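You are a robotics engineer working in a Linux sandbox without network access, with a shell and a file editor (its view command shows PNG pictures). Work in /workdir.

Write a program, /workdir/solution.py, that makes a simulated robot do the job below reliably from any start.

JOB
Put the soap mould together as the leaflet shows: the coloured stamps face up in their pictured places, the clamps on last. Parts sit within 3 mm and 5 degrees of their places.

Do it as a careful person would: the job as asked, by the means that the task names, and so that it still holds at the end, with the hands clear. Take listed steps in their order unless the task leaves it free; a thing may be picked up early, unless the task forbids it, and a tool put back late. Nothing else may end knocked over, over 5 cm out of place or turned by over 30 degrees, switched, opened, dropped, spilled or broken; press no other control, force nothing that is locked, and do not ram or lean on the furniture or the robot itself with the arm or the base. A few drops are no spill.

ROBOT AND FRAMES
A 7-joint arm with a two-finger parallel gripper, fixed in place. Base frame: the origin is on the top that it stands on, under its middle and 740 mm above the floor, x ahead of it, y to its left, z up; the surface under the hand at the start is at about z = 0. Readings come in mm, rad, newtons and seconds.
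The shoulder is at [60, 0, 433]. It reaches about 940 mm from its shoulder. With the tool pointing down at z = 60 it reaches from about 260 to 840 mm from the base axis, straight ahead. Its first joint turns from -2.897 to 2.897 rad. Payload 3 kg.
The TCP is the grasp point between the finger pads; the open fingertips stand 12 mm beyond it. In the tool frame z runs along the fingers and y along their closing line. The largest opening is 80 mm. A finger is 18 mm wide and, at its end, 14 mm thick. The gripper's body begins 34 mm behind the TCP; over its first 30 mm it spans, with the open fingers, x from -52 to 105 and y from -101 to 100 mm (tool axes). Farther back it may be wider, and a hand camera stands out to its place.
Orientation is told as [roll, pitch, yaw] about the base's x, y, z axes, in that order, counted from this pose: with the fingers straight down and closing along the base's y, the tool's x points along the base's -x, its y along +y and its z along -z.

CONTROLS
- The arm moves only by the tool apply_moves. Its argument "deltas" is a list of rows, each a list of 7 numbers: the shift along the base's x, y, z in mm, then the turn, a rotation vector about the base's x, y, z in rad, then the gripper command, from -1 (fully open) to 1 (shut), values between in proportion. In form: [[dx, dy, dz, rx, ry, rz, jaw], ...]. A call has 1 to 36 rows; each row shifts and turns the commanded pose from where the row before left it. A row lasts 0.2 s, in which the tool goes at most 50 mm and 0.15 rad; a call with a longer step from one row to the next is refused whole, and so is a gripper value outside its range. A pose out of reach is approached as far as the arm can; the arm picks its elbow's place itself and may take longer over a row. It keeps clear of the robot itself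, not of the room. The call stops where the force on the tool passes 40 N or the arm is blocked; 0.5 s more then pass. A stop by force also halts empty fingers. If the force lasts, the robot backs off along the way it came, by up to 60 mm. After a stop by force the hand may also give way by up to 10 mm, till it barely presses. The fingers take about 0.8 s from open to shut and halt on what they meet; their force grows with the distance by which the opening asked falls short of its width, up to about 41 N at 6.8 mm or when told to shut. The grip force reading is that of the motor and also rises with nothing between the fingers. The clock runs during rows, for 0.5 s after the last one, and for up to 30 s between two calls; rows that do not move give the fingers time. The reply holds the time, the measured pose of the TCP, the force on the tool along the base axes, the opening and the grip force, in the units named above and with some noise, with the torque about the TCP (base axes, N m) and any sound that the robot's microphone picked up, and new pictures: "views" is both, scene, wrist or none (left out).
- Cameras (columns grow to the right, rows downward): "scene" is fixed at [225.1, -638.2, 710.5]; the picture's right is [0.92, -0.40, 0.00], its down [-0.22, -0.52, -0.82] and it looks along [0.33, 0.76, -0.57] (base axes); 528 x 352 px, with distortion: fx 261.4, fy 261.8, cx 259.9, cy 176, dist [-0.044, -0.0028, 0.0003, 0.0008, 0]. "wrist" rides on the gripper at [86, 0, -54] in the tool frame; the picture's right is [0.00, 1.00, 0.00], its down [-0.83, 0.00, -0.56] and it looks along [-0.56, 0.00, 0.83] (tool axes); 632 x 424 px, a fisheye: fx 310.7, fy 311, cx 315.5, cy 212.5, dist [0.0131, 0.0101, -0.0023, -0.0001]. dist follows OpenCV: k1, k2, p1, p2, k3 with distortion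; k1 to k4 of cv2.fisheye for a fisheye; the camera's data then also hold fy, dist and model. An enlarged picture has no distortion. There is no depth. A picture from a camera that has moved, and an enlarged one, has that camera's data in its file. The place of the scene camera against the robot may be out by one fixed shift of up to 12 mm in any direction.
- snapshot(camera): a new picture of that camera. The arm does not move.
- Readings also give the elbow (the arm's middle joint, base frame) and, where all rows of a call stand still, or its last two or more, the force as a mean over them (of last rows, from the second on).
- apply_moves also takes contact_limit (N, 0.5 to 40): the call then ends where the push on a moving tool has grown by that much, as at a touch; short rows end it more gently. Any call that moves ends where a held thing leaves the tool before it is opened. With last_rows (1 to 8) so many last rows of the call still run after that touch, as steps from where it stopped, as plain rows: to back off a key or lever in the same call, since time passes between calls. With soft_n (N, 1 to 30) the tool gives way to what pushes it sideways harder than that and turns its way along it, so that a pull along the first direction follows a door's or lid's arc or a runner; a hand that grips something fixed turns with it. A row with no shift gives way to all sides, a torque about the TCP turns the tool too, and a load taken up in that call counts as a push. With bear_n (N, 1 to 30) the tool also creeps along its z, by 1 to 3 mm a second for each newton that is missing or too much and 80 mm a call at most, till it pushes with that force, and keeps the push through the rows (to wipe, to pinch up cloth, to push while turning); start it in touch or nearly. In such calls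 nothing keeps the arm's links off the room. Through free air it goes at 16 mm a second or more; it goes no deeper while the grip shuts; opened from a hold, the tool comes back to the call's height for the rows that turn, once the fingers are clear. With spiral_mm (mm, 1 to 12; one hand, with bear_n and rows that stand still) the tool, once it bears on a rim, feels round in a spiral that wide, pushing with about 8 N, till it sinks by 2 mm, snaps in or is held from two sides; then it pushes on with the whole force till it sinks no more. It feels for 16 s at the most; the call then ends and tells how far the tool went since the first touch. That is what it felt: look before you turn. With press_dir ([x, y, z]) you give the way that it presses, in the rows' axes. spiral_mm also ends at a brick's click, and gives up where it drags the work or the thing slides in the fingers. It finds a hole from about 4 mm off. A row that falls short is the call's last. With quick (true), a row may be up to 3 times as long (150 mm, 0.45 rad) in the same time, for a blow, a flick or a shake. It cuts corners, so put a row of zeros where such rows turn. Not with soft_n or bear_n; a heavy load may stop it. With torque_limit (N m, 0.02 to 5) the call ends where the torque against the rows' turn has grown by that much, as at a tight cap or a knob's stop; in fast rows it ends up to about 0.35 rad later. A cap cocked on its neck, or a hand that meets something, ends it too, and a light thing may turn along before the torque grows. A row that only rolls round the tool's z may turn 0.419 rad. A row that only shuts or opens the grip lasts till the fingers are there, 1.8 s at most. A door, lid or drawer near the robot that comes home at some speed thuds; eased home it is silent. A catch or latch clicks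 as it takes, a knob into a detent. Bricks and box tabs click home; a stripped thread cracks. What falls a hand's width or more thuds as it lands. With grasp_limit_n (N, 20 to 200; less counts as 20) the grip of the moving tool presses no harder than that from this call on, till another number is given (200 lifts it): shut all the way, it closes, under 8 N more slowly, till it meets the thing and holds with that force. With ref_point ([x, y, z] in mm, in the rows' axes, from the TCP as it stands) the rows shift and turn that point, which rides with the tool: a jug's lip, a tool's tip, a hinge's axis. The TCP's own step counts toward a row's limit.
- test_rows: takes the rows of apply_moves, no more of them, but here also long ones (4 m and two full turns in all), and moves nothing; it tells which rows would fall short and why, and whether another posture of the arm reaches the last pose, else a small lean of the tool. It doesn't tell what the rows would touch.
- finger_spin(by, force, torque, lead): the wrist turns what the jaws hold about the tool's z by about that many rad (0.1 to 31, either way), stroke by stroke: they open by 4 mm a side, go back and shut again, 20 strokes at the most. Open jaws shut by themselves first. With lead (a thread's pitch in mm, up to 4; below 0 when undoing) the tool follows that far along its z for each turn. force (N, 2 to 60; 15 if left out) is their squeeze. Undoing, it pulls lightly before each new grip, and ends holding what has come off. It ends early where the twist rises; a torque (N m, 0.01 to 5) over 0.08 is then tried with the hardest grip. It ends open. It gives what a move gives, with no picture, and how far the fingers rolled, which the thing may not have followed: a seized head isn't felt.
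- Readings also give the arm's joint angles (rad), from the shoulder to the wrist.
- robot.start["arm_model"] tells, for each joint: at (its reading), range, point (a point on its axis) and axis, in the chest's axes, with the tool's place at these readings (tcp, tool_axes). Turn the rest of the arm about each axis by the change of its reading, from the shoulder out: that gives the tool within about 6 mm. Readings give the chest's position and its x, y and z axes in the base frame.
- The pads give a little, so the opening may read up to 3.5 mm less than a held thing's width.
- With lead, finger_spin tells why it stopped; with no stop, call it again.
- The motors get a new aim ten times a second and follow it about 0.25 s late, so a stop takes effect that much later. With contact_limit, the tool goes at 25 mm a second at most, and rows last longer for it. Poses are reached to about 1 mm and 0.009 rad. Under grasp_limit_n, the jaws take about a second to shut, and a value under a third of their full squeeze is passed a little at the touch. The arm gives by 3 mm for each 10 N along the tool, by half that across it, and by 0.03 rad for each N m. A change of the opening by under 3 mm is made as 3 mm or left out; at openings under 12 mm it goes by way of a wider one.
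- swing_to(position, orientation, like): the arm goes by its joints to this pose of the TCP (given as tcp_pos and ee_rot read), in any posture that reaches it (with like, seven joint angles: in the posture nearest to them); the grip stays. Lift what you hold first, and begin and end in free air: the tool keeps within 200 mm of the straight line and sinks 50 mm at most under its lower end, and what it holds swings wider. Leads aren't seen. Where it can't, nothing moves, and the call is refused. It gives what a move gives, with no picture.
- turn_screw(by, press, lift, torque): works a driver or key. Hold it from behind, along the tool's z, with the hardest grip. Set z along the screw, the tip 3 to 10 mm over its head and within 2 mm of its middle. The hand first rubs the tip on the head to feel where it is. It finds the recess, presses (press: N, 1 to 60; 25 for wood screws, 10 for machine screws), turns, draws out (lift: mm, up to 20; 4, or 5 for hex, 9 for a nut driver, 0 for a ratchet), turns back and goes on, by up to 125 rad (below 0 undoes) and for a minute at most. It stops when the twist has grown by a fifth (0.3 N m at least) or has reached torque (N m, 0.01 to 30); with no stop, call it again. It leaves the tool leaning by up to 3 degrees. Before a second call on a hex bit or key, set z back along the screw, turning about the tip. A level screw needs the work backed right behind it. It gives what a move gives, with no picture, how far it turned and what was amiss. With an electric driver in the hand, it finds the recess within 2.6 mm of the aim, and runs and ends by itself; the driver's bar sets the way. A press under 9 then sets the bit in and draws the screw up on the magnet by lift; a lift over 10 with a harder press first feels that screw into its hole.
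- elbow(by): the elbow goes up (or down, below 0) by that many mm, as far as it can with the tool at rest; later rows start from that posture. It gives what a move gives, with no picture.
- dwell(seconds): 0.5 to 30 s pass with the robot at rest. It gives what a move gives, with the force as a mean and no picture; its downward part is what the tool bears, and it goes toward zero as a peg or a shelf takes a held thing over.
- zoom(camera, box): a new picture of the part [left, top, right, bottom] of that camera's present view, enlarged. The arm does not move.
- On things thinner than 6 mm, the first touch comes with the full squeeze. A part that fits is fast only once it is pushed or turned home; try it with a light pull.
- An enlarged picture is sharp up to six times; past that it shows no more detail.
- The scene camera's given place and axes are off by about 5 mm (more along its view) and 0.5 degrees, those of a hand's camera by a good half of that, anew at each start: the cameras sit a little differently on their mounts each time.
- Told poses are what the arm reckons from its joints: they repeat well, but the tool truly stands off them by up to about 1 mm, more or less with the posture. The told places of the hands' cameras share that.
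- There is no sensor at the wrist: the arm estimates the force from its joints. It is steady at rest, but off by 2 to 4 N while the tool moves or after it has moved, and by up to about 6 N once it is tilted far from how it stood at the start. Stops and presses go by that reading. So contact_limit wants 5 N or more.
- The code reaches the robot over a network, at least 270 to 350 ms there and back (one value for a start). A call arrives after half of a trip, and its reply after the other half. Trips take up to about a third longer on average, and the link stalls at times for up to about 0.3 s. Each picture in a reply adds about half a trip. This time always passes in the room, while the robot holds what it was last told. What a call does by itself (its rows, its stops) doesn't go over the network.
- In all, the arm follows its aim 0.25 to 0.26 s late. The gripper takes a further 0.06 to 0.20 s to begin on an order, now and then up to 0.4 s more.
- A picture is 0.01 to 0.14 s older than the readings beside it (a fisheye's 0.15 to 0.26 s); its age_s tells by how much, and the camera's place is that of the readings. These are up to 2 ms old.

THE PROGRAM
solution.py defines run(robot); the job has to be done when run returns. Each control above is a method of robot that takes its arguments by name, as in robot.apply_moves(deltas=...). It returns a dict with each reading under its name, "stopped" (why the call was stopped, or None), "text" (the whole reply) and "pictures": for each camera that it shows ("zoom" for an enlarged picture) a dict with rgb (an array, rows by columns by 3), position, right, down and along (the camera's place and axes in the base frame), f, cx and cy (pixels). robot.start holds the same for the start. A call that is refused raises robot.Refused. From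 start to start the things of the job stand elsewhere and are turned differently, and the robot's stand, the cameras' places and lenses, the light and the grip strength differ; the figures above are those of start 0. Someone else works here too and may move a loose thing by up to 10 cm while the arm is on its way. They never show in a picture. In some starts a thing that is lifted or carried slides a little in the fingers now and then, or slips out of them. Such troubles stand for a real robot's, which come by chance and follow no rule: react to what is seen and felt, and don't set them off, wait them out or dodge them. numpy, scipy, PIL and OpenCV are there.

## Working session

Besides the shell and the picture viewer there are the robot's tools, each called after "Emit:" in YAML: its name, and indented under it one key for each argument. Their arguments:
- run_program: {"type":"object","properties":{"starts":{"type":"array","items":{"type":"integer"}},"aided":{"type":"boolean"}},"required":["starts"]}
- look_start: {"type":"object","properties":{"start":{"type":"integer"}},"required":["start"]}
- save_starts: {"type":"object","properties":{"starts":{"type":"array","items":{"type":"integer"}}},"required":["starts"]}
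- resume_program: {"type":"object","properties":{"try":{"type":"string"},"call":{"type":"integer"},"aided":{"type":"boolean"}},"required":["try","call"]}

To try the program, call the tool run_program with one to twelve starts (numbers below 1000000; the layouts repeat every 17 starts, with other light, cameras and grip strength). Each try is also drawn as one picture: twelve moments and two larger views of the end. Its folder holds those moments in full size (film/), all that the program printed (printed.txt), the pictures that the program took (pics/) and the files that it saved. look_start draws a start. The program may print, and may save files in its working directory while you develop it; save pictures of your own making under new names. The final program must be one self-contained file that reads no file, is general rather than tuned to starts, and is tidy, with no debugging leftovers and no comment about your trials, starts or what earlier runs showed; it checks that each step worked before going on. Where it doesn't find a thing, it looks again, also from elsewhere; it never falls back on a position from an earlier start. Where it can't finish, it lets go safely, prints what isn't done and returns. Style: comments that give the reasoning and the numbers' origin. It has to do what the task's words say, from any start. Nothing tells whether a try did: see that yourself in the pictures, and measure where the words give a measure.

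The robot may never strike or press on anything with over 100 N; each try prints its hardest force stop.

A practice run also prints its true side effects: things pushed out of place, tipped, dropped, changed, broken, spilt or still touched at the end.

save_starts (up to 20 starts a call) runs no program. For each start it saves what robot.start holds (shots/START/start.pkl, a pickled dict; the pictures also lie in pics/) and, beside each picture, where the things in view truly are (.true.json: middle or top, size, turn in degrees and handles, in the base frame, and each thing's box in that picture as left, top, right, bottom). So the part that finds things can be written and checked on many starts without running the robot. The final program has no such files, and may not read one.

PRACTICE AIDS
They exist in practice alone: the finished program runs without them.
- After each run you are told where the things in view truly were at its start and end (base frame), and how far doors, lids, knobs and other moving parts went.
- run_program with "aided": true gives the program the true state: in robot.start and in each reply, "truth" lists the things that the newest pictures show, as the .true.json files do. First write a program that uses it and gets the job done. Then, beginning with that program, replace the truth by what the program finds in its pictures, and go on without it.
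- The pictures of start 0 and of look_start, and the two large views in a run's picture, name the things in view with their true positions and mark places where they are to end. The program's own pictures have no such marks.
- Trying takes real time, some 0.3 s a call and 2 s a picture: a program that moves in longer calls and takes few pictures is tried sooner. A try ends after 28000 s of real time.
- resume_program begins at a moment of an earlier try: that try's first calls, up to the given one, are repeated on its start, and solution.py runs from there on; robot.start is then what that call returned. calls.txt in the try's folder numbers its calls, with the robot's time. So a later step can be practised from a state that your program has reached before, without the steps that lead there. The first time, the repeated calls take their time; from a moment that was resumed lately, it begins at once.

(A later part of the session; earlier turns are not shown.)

View /workdir/runs/043_start144/film.png

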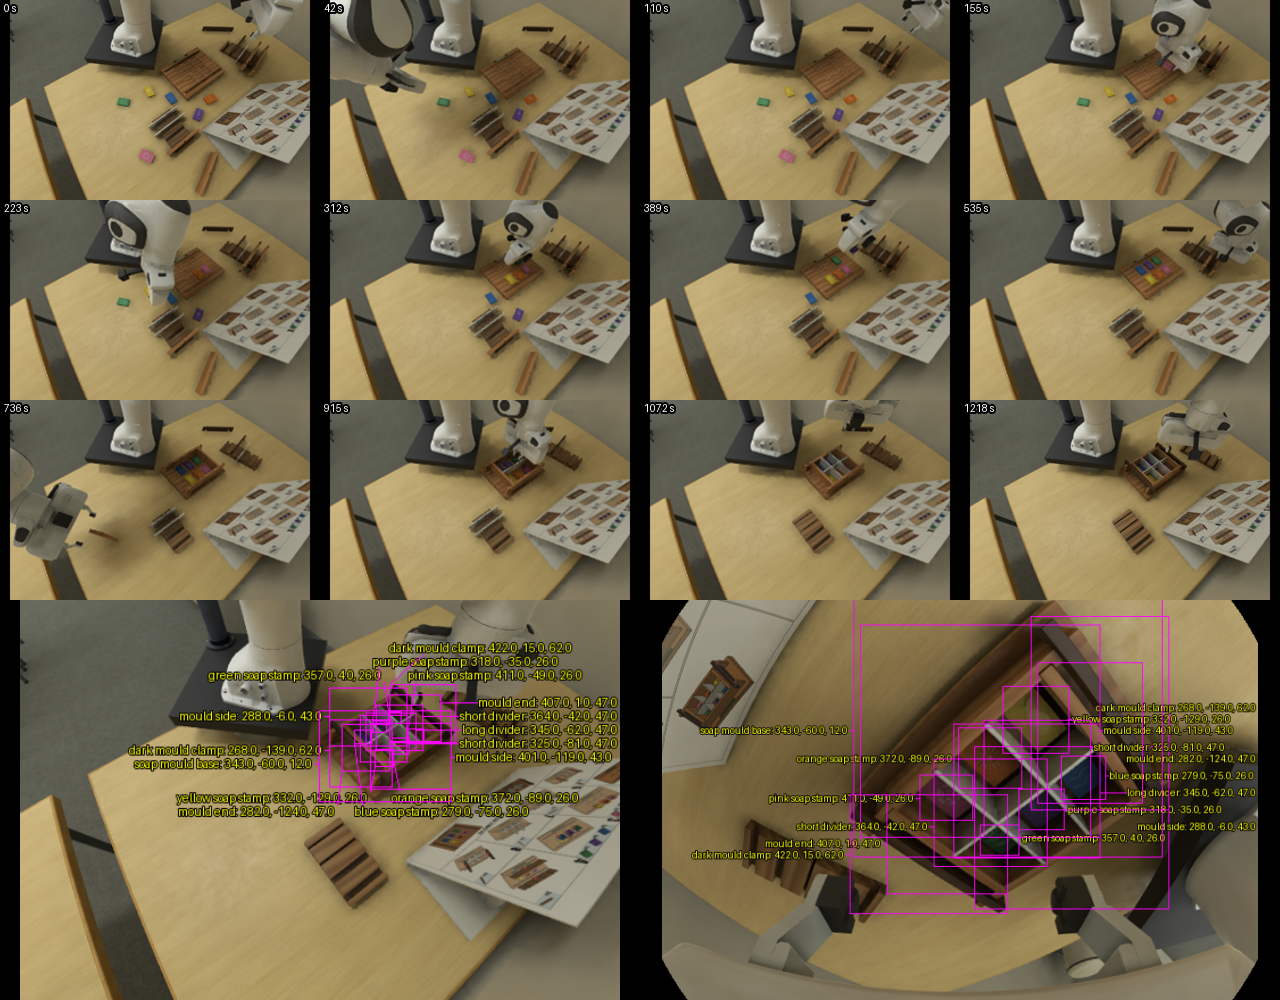

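```bash
cd /workdir && wc -l src/*
```

```text
    19 src/00_head.py
   224 src/10_geometry.py
   176 src/15_parts.py
   341 src/20_vision.py
   158 src/25_search.py
   230 src/27_room.py
   148 src/30_arm.py
   306 src/40_plan.py
   143 src/50_work.py
   642 src/60_parts.py
    10 src/90_job.py
    38 src/95_debug.py
  2435 total
```

```bash
cd /workdir && cat src/60_parts* src/90_job*
```

```text
# ---------------------------------------------------------------- finding, taking and seating parts

# The tries at a rim: mm of circling, and mm aside along and across the part in case the pictures mislead.
# Circles of 1.3 mm find a groove from 2 mm off; wider ones press too hard on its walls.
TRIES = ((.8, 0, 0), (1.3, 0, 0), (1.3, 1.5, 0), (1.3, -1.5, 0), (1.3, 0, 1.3), (1.3, 0, -1.3))
PECK = 7.5             # mm under a rim at which a picture tells whether a part has passed it
SEATED = .55           # a seated part shows about 0.8 of its edges, an empty seat under 0.4 of them
TRUE_SEAT = 2.8        # mm that a seated part's corners may seem to be off; the job allows 3
UPRIGHT = [np.eye(3)]
ON_END = [turn(1, -math.pi / 2), turn(1, math.pi / 2)]


def astray(part, target):
    """How far the part's furthest corner is from where it belongs."""
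    corners = part.shape.corners()
    return np.linalg.norm(apply(part.pose, corners) - apply(target.pose, corners), axis=1).max()


def ways_up(part):
    """The six level ways that a part may lie, the most like its present one first."""
    return sorted((turn(0, flip) @ way for way in WAYS_UP for flip in (0, math.pi)), key=lambda way: -way[2] @ part.pose[2, :3])


class Assembler(Hand):
    def __init__(self, robot):
        super().__init__(robot)
        self.base = Thing('base', np.eye(4))
        self.steps = leaflet_steps(self.base)
        self.places = [place for step in self.steps for place in step]

    # ------------------------------------------------------------ finding

    def survey(self):
        """Looks over the table from two rings of poses, 400 mm up, and learns how the camera sits."""
        arm, room, views = self.arm, self.room, []
        room.things = []
        self.check(arm.move(shifted(arm.aim, [0, 0, max(0, 400 - arm.aim[2, 3])]), step=40))
        for radius, pitch, bearings in ((360, 38, (85, 50, 17, -17, -50, -85)), (530, 16, (-60, -25, 10, 45, 78))):
            for bearing in bearings:
                tool = tool_pose(from_polar(radius, bearing * DEG, 400), bearing * DEG, pitch * DEG)
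                self.travel(tool, arm.model.solve(tool))
                views.append(self.look())
        self.camera.table = table_colour(views)
        room.find_table(views)
        room.scan(views, SHOULDER, 1050, FAMILIES[:2])
        if not room.all('base'):
            self.search('base')
        base = self.base
        base.pose = room.all('base')[0].pose
        corners = apply(base.pose, base.shape.corners())
        close = [self.look_at(apply(base.pose, .7 * base.shape.corners()), 290, [twist]) for twist in (-90, 0, 90, 180)]
        room.things = room.without(*room.all('base'))
        agreed = calibrate(base, close + [sketch.view for sketch in best_sketches(corners, room.sketch(views), 3)], room.things)
        LOG(f'cal {agreed:.2f}', base.pose[:3, 3], TW(np.eye(4), self.camera.offset))
        if agreed < .5:
            raise Trouble('the views of the base disagree')
        room.things = [base]
        DUMP('survey', self, *views, *close)
        room.scan(views + close, SHOULDER, 1050)
        self.clues = [(kind, None, rest.pose[:3, 3]) for kind in REST_OF for rest in room.all(REST_OF[kind])]
        LOG('  lacks', [colour or kinds[0] for kinds, colour in FAMILIES if room.lacks(kinds, colour)])

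    def examine(self, points, height):
        """Looks at the points from two sides, and brings the room up to date round them.  Returns the views."""
        views, tall = [], max(0, np.ptp(points[:, 2]) - 80)      # what stands tall shows best from beside
        for twists, aside in (((0, 180), 0), ((90, -90), 70)):
            with contextlib.suppress(Trouble):
                views.append(self.look_at(points, height, twists, aside + tall))
        if views:
            DUMP('examine', self, *views)
            for thing in self.room.review(views):
                LOG('  gone', thing.name, thing.pose[:3, 3])
                self.forget(thing)
            self.room.scan(views, points.mean(0), 430, focus=90)
        return views

    def look_round(self, spot):
        self.examine(np.array([[x, y, 0] for x in (-90, 90) for y in (-90, 90)]) + [*spot[:2], 10], 270)

    def follow_clues(self):
        """Looks for what was lost from sight even before it is needed, since the hand has to keep off it."""
        clues, self.clues = self.clues, []
        for kind, colour, spot in clues:
            if self.room.lacks([kind], colour):
                self.look_round(spot)

    def search(self, kind, colour=None):
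        """Looks for such a thing at its rest, and then all over the table, beginning where one was last seen."""
        room = self.room
        first = [thing.pose[:3, 3] for thing in room.forgotten if (thing.kind, thing.colour) == (kind, colour)][-1:]
        first += [rest.pose[:3, 3] for rest in room.all(REST_OF.get(kind))]
        spots = [from_polar(radius, bearing * DEG, 0) for radius, step in ((260, 55), (490, 31), (720, 22))
                 for bearing in range(-110, 111, step)]
        spots.sort(key=lambda spot: np.linalg.norm(spot - (first or [SHOULDER])[0]))
        for spot in first + [spot for spot in spots if inside(room.outline, spot) > 40]:
            self.look_round(spot)
            if room.loose(kind, colour):
                return
        raise Trouble(f'no {colour or kind} is to be seen')

    def inspect(self, part):
        """Finds the part anew from close by, and returns it as it then appears."""
        room = self.room
        self.forget(part)
        views = self.examine(apply(part.pose, part.shape.corners(12)), 220)
        seen = min(room.loose(part.kind, part.colour), default=None,
                   key=lambda thing: np.linalg.norm(thing.pose[:3, 3] - part.pose[:3, 3]))
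        if not seen or np.linalg.norm(seen.pose[:3, 3] - part.pose[:3, 3]) > 40:
            raise Trouble(f'the {part.name} is not where it was')
        if seen.kind == 'stamp':
            # On edge, its motif cannot be read; it is then taken to be turned as before.
            seen.pose = max((seen.pose @ pose(rotation=half) for half in HALF_TURNS),
                            key=lambda frame: np.trace(frame[:3, :3].T @ part.pose[:3, :3]))
            if abs(seen.pose[2, 2]) > .6:
                close = self.enlarge(views[-1], apply(seen.pose, seen.shape.corners()))
                refine(seen, views + [close], room.without(seen), (2, 1))
                turn_to_motif(seen, close)
        LOG(f'  inspect {seen.score:.2f}', seen.pose[:3, 3], 'up', seen.pose[2, :3], TW(part.pose, seen.pose))
        TRUE(self, seen)
        return seen

    # ------------------------------------------------------------ taking

    def borrow(self, part, targets_for):
        """Takes up a part before its turn, if it can be brought to one of its targets.  Returns the plan, or None."""
        plan = self.planner.plan(part, targets_for(part))
        if plan:
            part = self.inspect(part)
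            plan = self.planner.plan(part, targets_for(part))
        if plan:
            LOG('  borrow', part.name, f'{plan.cost:.1f}', plan.grip.tool[:3, 3], plan.target.pose[:3, 3], *plan.target.stroke)
            self.pick(plan)
        return plan

    def sweep(self, thing, shifts):
        """Pushes a thing by one of the (cost, shift), with a plank for a blade: that reaches under the robot's plate.

        Returns whether there was room to do so.
        """
        planks = [part for kind in ('end', 'clamp', 'side') for part in self.room.loose(kind) if abs(part.pose[2, 2]) > .98]
        plans = (self.borrow(plank, lambda blade: self.planner.strokes(blade, thing, shifts)) for plank in planks)
        target = next((plan.target for plan in plans if plan), None)
        if not target:
            return False
        self.bring(target)
        way, entry = self.way, target.pose @ inverse(self.held.local)
        start, end = (shifted(entry, shift) for shift in target.stroke)
        # The hand leaves by the way that it came, from wherever it may be stopped.
        for stop, back in ((entry, []), (start, [entry]), (end, [start, entry])):
            self.way = Way([entry] * 2 + back + way.poses[1:], way.joints)
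            stopped = self.arm.move(stop, step=5, contact_limit=PUSH)
            LOG('  stroke', self.arm.pose[:3, 3], self.arm.force, stopped)
            self.check(stopped)
        push = target.stroke[1] - target.stroke[0]
        thing.pose = shifted(thing.pose, push - BLADE_GAP * unit(push))
        self.put_away()
        return True

    def clear_round(self, thing):
        """Moves away the nearest loose part that can be moved."""
        parts = [part for part in self.room.without(thing) if part.kind in RIMS and not part.carrier
                 and part.shape.size[1] > THIN and part.hull.gap(thing.hull, 200) < 200]
        for part in sorted(parts, key=lambda part: part.hull.gap(thing.hull, 200)):
            plan = self.borrow(part, lambda part: self.planner.free_spots(part, [ways_up(part)[0]], thing.pose[:3, 3]))
            if plan:
                return self.put(plan.target)
        raise Trouble(f'the {thing.name} cannot be reached')

    def unblock(self, part):
        """Makes room for the hand round a part that it cannot take where it lies."""
        planner = self.planner
        now = planner.openness(part, np.zeros(3))
        gains = [(planner.openness(part, shift) - now, shift) for shift in planner.slides(part, (30, 60, 90, 130, 180), 10)]
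        shifts = [(np.linalg.norm(shift) / 60 - gain / 8, shift) for gain, shift in gains if gain > 10]
        if part.kind != 'stamp' or lowest(part.hull) > 3 or not self.sweep(part, shifts):
            self.clear_round(part)

    def make_room(self):
        """Slides the base out if the mould would meet the robot's plate, by less than the 50 mm that count as out of place."""
        def gap(shift):
            return min(SHAPES[place.kind].hull.at(shifted(base.pose @ place.seats[0], shift)).gap(UNDER_PLATE) for place in self.places)

        base, home = self.base, self.base.pose
        for _ in range(5):
            if gap(np.zeros(3)) > 3:
                return
            with self.attempt('making room'):
                self.put_away()
                self.follow_clues()
                shifts = [(-gap(shift) / 3, shift) for shift in self.planner.slides(base, range(10, 41, 10), 90)
                          if gap(shift) > 5 and np.linalg.norm(base.pose[:3, 3] + shift - home[:3, 3]) < 42]
                if not self.sweep(base, shifts):
                    self.clear_round(base)
            self.find_base()

    def pick(self, plan):
        arm, part, grip = self.arm, plan.part, plan.grip
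        arm.opening = plan.opening
        self.descend(plan.fetch)
        before, view = part.pose, self.look()
        DUMP('near', self, view)
        # From straight above, a wide search may take one edge for another; so it is the last resort.
        for reaches in ((1.6, 1), (5, 2.5, 1.2)):
            score = refine(part, [view], self.room.without(part), reaches)
            LOG(f'  near {score:.2f}', TW(before, part.pose))
            if score > SURE:
                break
            part.pose = before
        else:
            raise Trouble(f'the {part.name} is not under the hand')
        tool = part.pose @ grip.tool
        tool[2, 3] += max(0, .6 - lowest(finger_boxes(arm.opening).at(tool)))
        self.settle_on(shifted(tool, [0, 0, min(grip.bite + 8, arm.aim[2, 3] - tool[2, 3])]))
        stopped = arm.move(tool, step=3, contact_limit=TOUCH + 3)
        if stopped and arm.pose[2, 3] - tool[2, 3] > 2:
            raise Trouble(f'the fingers met something on the way to the {part.name}: {stopped}')
        self.grasp(plan)

    def grasp(self, plan):
        arm, part, grip = self.arm, plan.part, plan.grip
        arm.set_opening(0)
        LOG('  width', arm.width)
        # The pads give, so the opening reads up to 3.5 mm under the part's width.
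        if not -min(3.6, grip.width / 2) < arm.width - grip.width < 1.5:
            arm.set_opening(plan.opening)
            raise Trouble(f'the fingers missed the {part.name}')
        self.held, self.grip, self.held_at = part, grip, arm.pose[:3, 3]
        part.ride(arm)

    # ------------------------------------------------------------ measuring

    def measure_held(self, view, doubt=False):
        """Finds the part in the fingers, where it may have slid or turned between the pads.

        Only its edges count, since its colour is lost in the hand's shadow.
        """
        held, others = self.held, self.room.without(self.held)
        across = abs(held.local[1, :3]) > .7

        def trial(shift, sink, pivot, reach):
            thing = Thing(held.kind, self.arm.pose @ pose((shift, 0, sink), turn(1, pivot * DEG)) @ held.local, held.colour)
            unknown = Unknown(thing, 'local', np.r_[np.where(across, .7, reach * .6), np.where(across, reach / 100, .008)])
            probes = fit([thing], [view], [unknown], others, [r for r in (5, 2, 1) if r <= reach])
            return agreement(thing, probes), thing

        DUMP('held', self, view)
        score, best = trial(0, 0, 0, 2)
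        LOG(f'  held {score:.2f}', TW(held.pose, best.pose))
        if doubt or score < .72:
            # Another hold has to be possible, and the further it is from the last, the better it has to explain the picture.
            for shift, sink, pivot in itertools.product((0, -7, 7, -15, 15), (0, 6), (0, -8, 8, -20, 20)):
                other, thing = trial(shift, sink, pivot, 5)
                change = twist_between(held.pose, thing.pose)
                other -= .03 + .007 * np.linalg.norm(change[:3]) + .2 * np.linalg.norm(change[3:])
                if other > score and lowest(thing.hull) > -3 and thing.boxes.gap(boxes_of(others), 0) > -3:
                    score, best = other, thing
            LOG(f'  held again {score:.2f}', TW(held.pose, best.pose))
        held.pose = best.pose
        TRUE(self, held)
        return score

    def measure(self, holder, view, reaches):
        """Fits the base (or a rest) and all that is seated on it to one picture, and returns each one's agreement."""
        filled = [place for place in self.places if place.part and place.holder is holder]
        seated = [place.part for place in filled]
        unknowns = [Unknown(holder, 'local', [reaches[0] / 2, reaches[0] / 2, .7, .002, .002, reaches[0] / 400])]
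        unknowns[0].prior = pose([*holder.pose[:2, 3], holder.shape.size[2] / 2], turn(2, yaw_of(holder.pose)))
        for place in filled:
            place.part.local = place.tried.seat
            unknowns.append(Unknown(place.part, 'local', [.3, .3, .15, .004, .001, .003]))
        probes = fit([holder] + seated, [view], unknowns, self.room.without(holder, *seated), reaches)
        SAVE(view, probes)
        return {thing: agreement(thing, probes) for thing in [holder] + seated}
< truncated lines 276-346 >
...     """One try at lowering the held part past the rims of its place.  Where it catches, it is lifted again."""
        part, place, arm = self.held, target.place, self.arm

        def tool(height, along=0, across=0):
            return shifted(nudged(target.pose, [along, across, 0, 0, 0, 0]) @ inverse(part.local), [0, 0, height])

        def lies_under(height, doubt=False):
            view = self.look()
            self.measure_held(view, doubt)
            self.measure(place.holder, view, (3, 1.5, .9))
            above, beside = self.misfit(part, target)
            LOG(f'  try {sway, along, across} above {above:.1f}/{height:.1f} beside {beside:.1f}', TW(target.pose, part.pose), arm.reply['stopped'] and 'stop', arm.force)
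            return above < height and beside < 3

        self.settle_on(tool(place.rims[0] + HOVER))
        lies_under(np.inf, doubt=sway > TRIES[0][0])
        if np.linalg.norm(twist_between(self.grip.tool, inverse(part.local))[3:]) > 7 * DEG:
            raise Trouble(f'the {part.name} has turned in the fingers')
        self.settle_on(tool(place.rims[0] + 4))
        for rim in place.rims:
            end = max(rim - PECK, place.drop)
            if not arm.move(tool(rim + 1.5), step=2.5, contact_limit=TOUCH):
                self.feel_down(tool(end, along, across), sway, part.shape.size[0] / 2)
            self.check()
            if not lies_under(max((rim + end) / 2, 1.8)):
                break
        else:
            if end == place.drop:
                return True
            arm.move(tool(place.drop), step=2.5, contact_limit=TOUCH)
            self.check()
            if lies_under(place.drop + 4):
                return True
        self.check(arm.move(shifted(arm.aim, [0, 0, max(2, tool(place.rims[0] + 3)[2, 3] - arm.aim[2, 3])]), step=8))
        return False

    def let_go(self):
        part = self.held
        part.ride(None)
        self.held, part.free = None, True
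        self.arm.set_opening(self.grip.width + 2 * ROOM_TO_LEAVE)

    def put(self, target):
        """Brings the held part to the target and opens the fingers there."""
        part = self.held
        self.bring(target)
        if target.place:
            target.place.tried = target
            if not any(self.insert(target, *manner) for manner in TRIES):
                target.place.tried = None
                raise Trouble(f'the {part.name} does not go in')
        else:
            self.lower(target.pose @ inverse(part.local))
        self.let_go()
        part.pose = pose([*part.pose[:2, 3], target.pose[2, 3]], target.pose[:3, :3])

    def seat(self, target):
        """Puts the held part into its place in the mould, and makes sure that it sits there."""
        part, place = self.held, target.place
        self.put(target)
        self.check(self.arm.move(shifted(self.arm.aim, [0, 0, self.way.poses[1][2, 3] - self.arm.aim[2, 3]]), step=9))
        view = self.look()
        DUMP('confirm', self, view)
        self.measure(self.base, view, (4, 2, 1))
        score, seen = self.sighting(target, [view])
        if score > SEATED and astray(seen, target) < TRUE_SEAT:
            self.room.things = self.room.without(part)
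            self.count_in(seen, target)
        self.withdraw()
        if not place.part:
            raise Trouble(f'the {place.name} does not sit in its place')

    def first_handy(self, targets):
        """One of the targets to which the held part can be brought."""
        obstacles = self.planner.obstacles(self.held)
        return next((target for target in self.room.random.permutation(targets)
                     if self.planner.bring(self.held, self.grip, target, obstacles, 1.5)), None)

    def regrip(self, spot, place):
        """Stands the held divider on the table and takes it anew, as suits the place, without letting it fall over.

        That also levels it, and tells how deep it is in the fingers, which pictures of so thin a thing hardly do.
        """
        part, arm = self.held, self.arm
        self.put(spot)
        plan = self.planner.plan(part, targets_in(place), closing=self.grip.tool[:3, 1])
        if not plan:
            self.grasp(Plan(part, self.grip, arm.opening, spot, self.way, 0))
            raise Trouble(f'the {part.name} cannot be taken better')
        tool = part.pose @ plan.grip.tool
        # The hand rights itself early on its way along the divider, so that it clears the divider's top.
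        arm.move(pose(.7 * arm.aim[:3, 3] + .3 * tool[:3, 3], tool[:3, :3]), tool, step=4, contact_limit=TOUCH)
        self.way = plan.fetch
        self.grasp(plan)
        return plan

    # ------------------------------------------------------------ checking

    def sighting(self, target, views):
        """How well the views show a part at the target, and that part.  A plank may also lean or hang there."""
        place = target.place
        hull = SHAPES[place.kind].hull.at(target.pose)
        foot = pose([*target.pose[:2, 3], lowest(hull)], target.pose[:3, :3])
        others = self.room.without(place.part, *self.room.parts_in(hull))

        def trial(lean, lift, sigma):
            frame = shifted(foot @ pose(rotation=turn(0, lean * DEG)) @ inverse(foot) @ target.pose, [0, 0, lift])
            part = Thing(place.kind, frame, place.colour, free=True)
            return agreement(part, fit([part], views, [Unknown(part, 'local', sigma)], others, (2, 1))), part

        best = trial(0, 0, [.4, .4, .4, .012, .003, .004])         # the sigmas of a part within its play
        if place.kind == 'stamp':
            # An empty pocket has much the same edges as a stamp, but not its colour.
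            best = best[0] * min(1, 2 * own_colour(best[1], views, boxes_of(others))), best[1]
        elif best[0] < .8:
            for lean, lift in ((4, 0), (-4, 0), (8, 0), (-8, 0), (0, 4), (0, 8), (0, 12), (0, 16)):
                score, part = trial(lean, lift, [.5, 1, 1.5, .03, .015, .004])
                if score - .08 > best[0] and part.pose[2, 3] > target.pose[2, 3] - 1:
                    best = score - .08, part
        LOG(f'  sight {place.name} {best[0]:.2f} {astray(best[1], target):.1f}', TW(target.pose, best[1].pose) if astray(best[1], target) > 2 else '')
        return best

    def count_in(self, part, target):
        part.ride(self.base)
        self.room.things = self.room.without(part) + [part]
        target.place.part, target.place.tried = part, target

    def audit(self):
        """Looks into the mould.  What leans or hangs is righted, and what is not there counts as missing."""
        base, room, views, askew = self.base, self.room, [], []
        # From two opposite corners the height of every plank shows.  The hand can turn to one such pair at least.
        corner = (math.degrees(yaw_of(base.pose) - polar(base.pose[:3, 3])[1]) + 135) % 90 - 90
        for twist in (corner, corner + 180):
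            views.append(self.look_at(apply(base.pose, .75 * base.shape.corners() + [0, 0, 20]), 240, [twist], 80))
            if not self.locate(base, views[-1]):
                self.find_base()
                raise Trouble('the base is not where it was')
        DUMP('audit', self, *views)
        mould = [base] + [place.part for place in self.places if place.part]
        fit(mould, views, [Unknown(view, 'error', [.7, .7, .7, .002, .002, .002]) for view in views], room.without(*mould), (2, 1))
        # Between the dividers the stamps lie in deep shade, and nothing can move them any more.
        walled = any(place.part for place in self.places if place.kind == 'long divider')
        for place in [place for place in self.places if place.tried and not (walled and place.kind == 'stamp')]:
            target = place.tried
            score, part = self.sighting(target, views)
            if score < SURE:
                if place.part:
                    self.forget(place.part)
                place.part = place.tried = None
                continue
            room.things = room.without(place.part, *room.parts_in(part.hull)) + [part]
            place.part = None
            if astray(part, target) < TRUE_SEAT:
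                self.count_in(part, target)
            else:
                askew.append((part, target))
        for part, target in askew:
            self.right(part, target)

    def right(self, part, target):
        """Takes hold of a part that is askew in its place, and eases it home without lifting it."""
        place = target.place
        place.nudges += 1
        plan = place.nudges <= 3 and self.planner.plan(part, [target])
        if not plan:
            # It is then taken out and put in afresh, unless later parts are built on it.
            if not any(later.part for later in self.places[self.places.index(place):] if later.kind != place.kind):
                place.tried = None
            return
        LOG('  right', part.name, plan.grip.tool[:3, 3], plan.grip.bite)
        self.pick(plan)
        self.arm.move(target.pose @ inverse(part.local), step=2, contact_limit=TOUCH + 3)
        self.check()
        self.let_go()
        self.withdraw()

    # ------------------------------------------------------------ one place

    def choose(self, place, refused):
        """Finds a loose part for the place from close by; of two, the handier."""
        if not self.room.loose(place.kind, place.colour):
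            self.search(place.kind, place.colour)
        parts = self.room.loose(place.kind, place.colour)
        if len(parts) > 1:
            plans = [self.planner.plan(part, targets_in(place), refused) for part in parts]
            parts = [parts[np.argmin([plan.cost if plan else np.inf for plan in plans])]]
        return self.inspect(parts[0])

    def plan_for(self, part, place, refused):
        """A plan that seats the part, or else brings it to where a better grip can be had; or None."""
        planner, frame, spots = self.planner, part.pose, []
        plan = planner.plan(part, targets_in(place), refused)
        if plan and (plan.grip.cost < 2 or place.eased):
            return plan
        for spot in planner.free_spots(part, UPRIGHT):
            part.pose = spot.pose
            better = planner.plan(part, targets_in(place), refused)
            if better and (not plan or better.grip.cost < plan.grip.cost - 1):
                spots.append(spot)
        part.pose = frame
        # No one grip brings a plank from its flat side to its edge: it is first stood on its end.
        return planner.plan(part, spots, refused) or plan or planner.plan(part, planner.resting_places(part, ON_END), refused)

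    def advance(self, place, refused):
        """Seats a part in the place, or else moves one to where it can be taken better."""
        self.withdraw()
        if self.held and self.grip.width < THIN:
            spot = self.first_handy(self.planner.free_spots(self.held, UPRIGHT))
            if spot:
                return self.seat(self.regrip(spot, place).target)
        self.put_away()
        if place.tried:
            # A part may be in the place after all; the search by colour would miss wood on wood.
            return self.audit()
        self.follow_clues()
        part = self.choose(place, refused)
        target = min(targets_in(place), key=lambda target: astray(part, target))
        if astray(part, target) < TRUE_SEAT:
            return self.count_in(part, target)
        plan = self.plan_for(part, place, refused)
        if not plan:
            return self.unblock(part)
        LOG(f'  plan {plan.cost:.1f}', 'seat' if plan.target.place is place else 'aside', plan.grip.tool[:3, 3], f'lean {np.degrees(np.arccos(-(part.pose @ plan.grip.tool)[2, 2])):.0f} bite', plan.grip.bite)
        refused.append(plan.grip)
        self.pick(plan)
        if plan.target.place is place:
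            self.seat(plan.target)
        elif plan.grip.width < THIN and not plan.target.place:
            self.seat(self.regrip(plan.target, place).target)
        else:
            self.put(plan.target)
            refused.clear()
            place.eased = plan.target.pose[2, 2] > .5

    def put_away(self):
        """Frees the hand: what it holds is put where it will stay, as nearly as can be the way up it is."""
        self.withdraw()
        if self.held:
            targets = (self.first_handy(self.planner.resting_places(self.held, [way])) for way in ways_up(self.held))
            target = next(filter(None, targets), None)
            if not target:
                raise Trouble(f'there is nowhere to put the {self.held.name}')
            self.put(target)
            self.withdraw()
        self.arm.set_opening(FULL_OPENING)

    def release(self):
        """Ends with the hand empty and clear of everything."""
        for _ in range(3):
            with self.attempt('freeing the hand'):
                return self.put_away()
        # What cannot be put away is set down where it is.
        arm = self.arm
        if self.held:
            arm.move(shifted(arm.aim, [0, 0, -lowest(self.body().at(arm.pose))]), step=2.5, contact_limit=TOUCH)
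            self.let_go()
        arm.move(shifted(arm.aim, [0, 0, max(0, TRAVEL_Z - arm.aim[2, 3])]), step=9, contact_limit=2 * TOUCH)

    @contextlib.contextmanager
    def attempt(self, what):
        try:
            yield
        except (Trouble, self.robot.Refused) as trouble:
            print(f'{what}: {trouble}')

    def fill(self, place, tries=16):
        refused = []
        for _ in range(tries):
            if not place.part:
                with self.attempt(place.name):
                    self.advance(place, refused)
        return place.part

    def prepare(self):
        for _ in range(3):
            with self.attempt('survey'):
                self.survey()
                self.make_room()
                return True
        return False

    def work_through(self, due):
        """Fills the places, then looks the whole mould over and does again what is amiss.  Returns whether all is well."""
        for _ in range(4):
            for place in due:
                place.part or LOG(place.name, f"t={self.arm.reply['t']:.0f}")
                if not self.fill(place):
                    return False
            with self.attempt('looking the mould over'):
                self.audit()
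                if all(place.part for place in due):
                    return True
        return False

    def assemble(self):
        """Follows the leaflet, step by step.  Returns whether the mould is together."""
        return self.prepare() and all(self.work_through(self.places[:self.places.index(step[-1]) + 1]) for step in self.steps)


def run(robot):
    assembler = Assembler(robot)
    try:
        done = assembler.assemble()
    finally:
        assembler.release()
    missing = [place.name for place in assembler.places if not place.part]
    print('The mould is together.' if done else 'Not done: ' + ', '.join(missing or ['the last check of the mould']))
```

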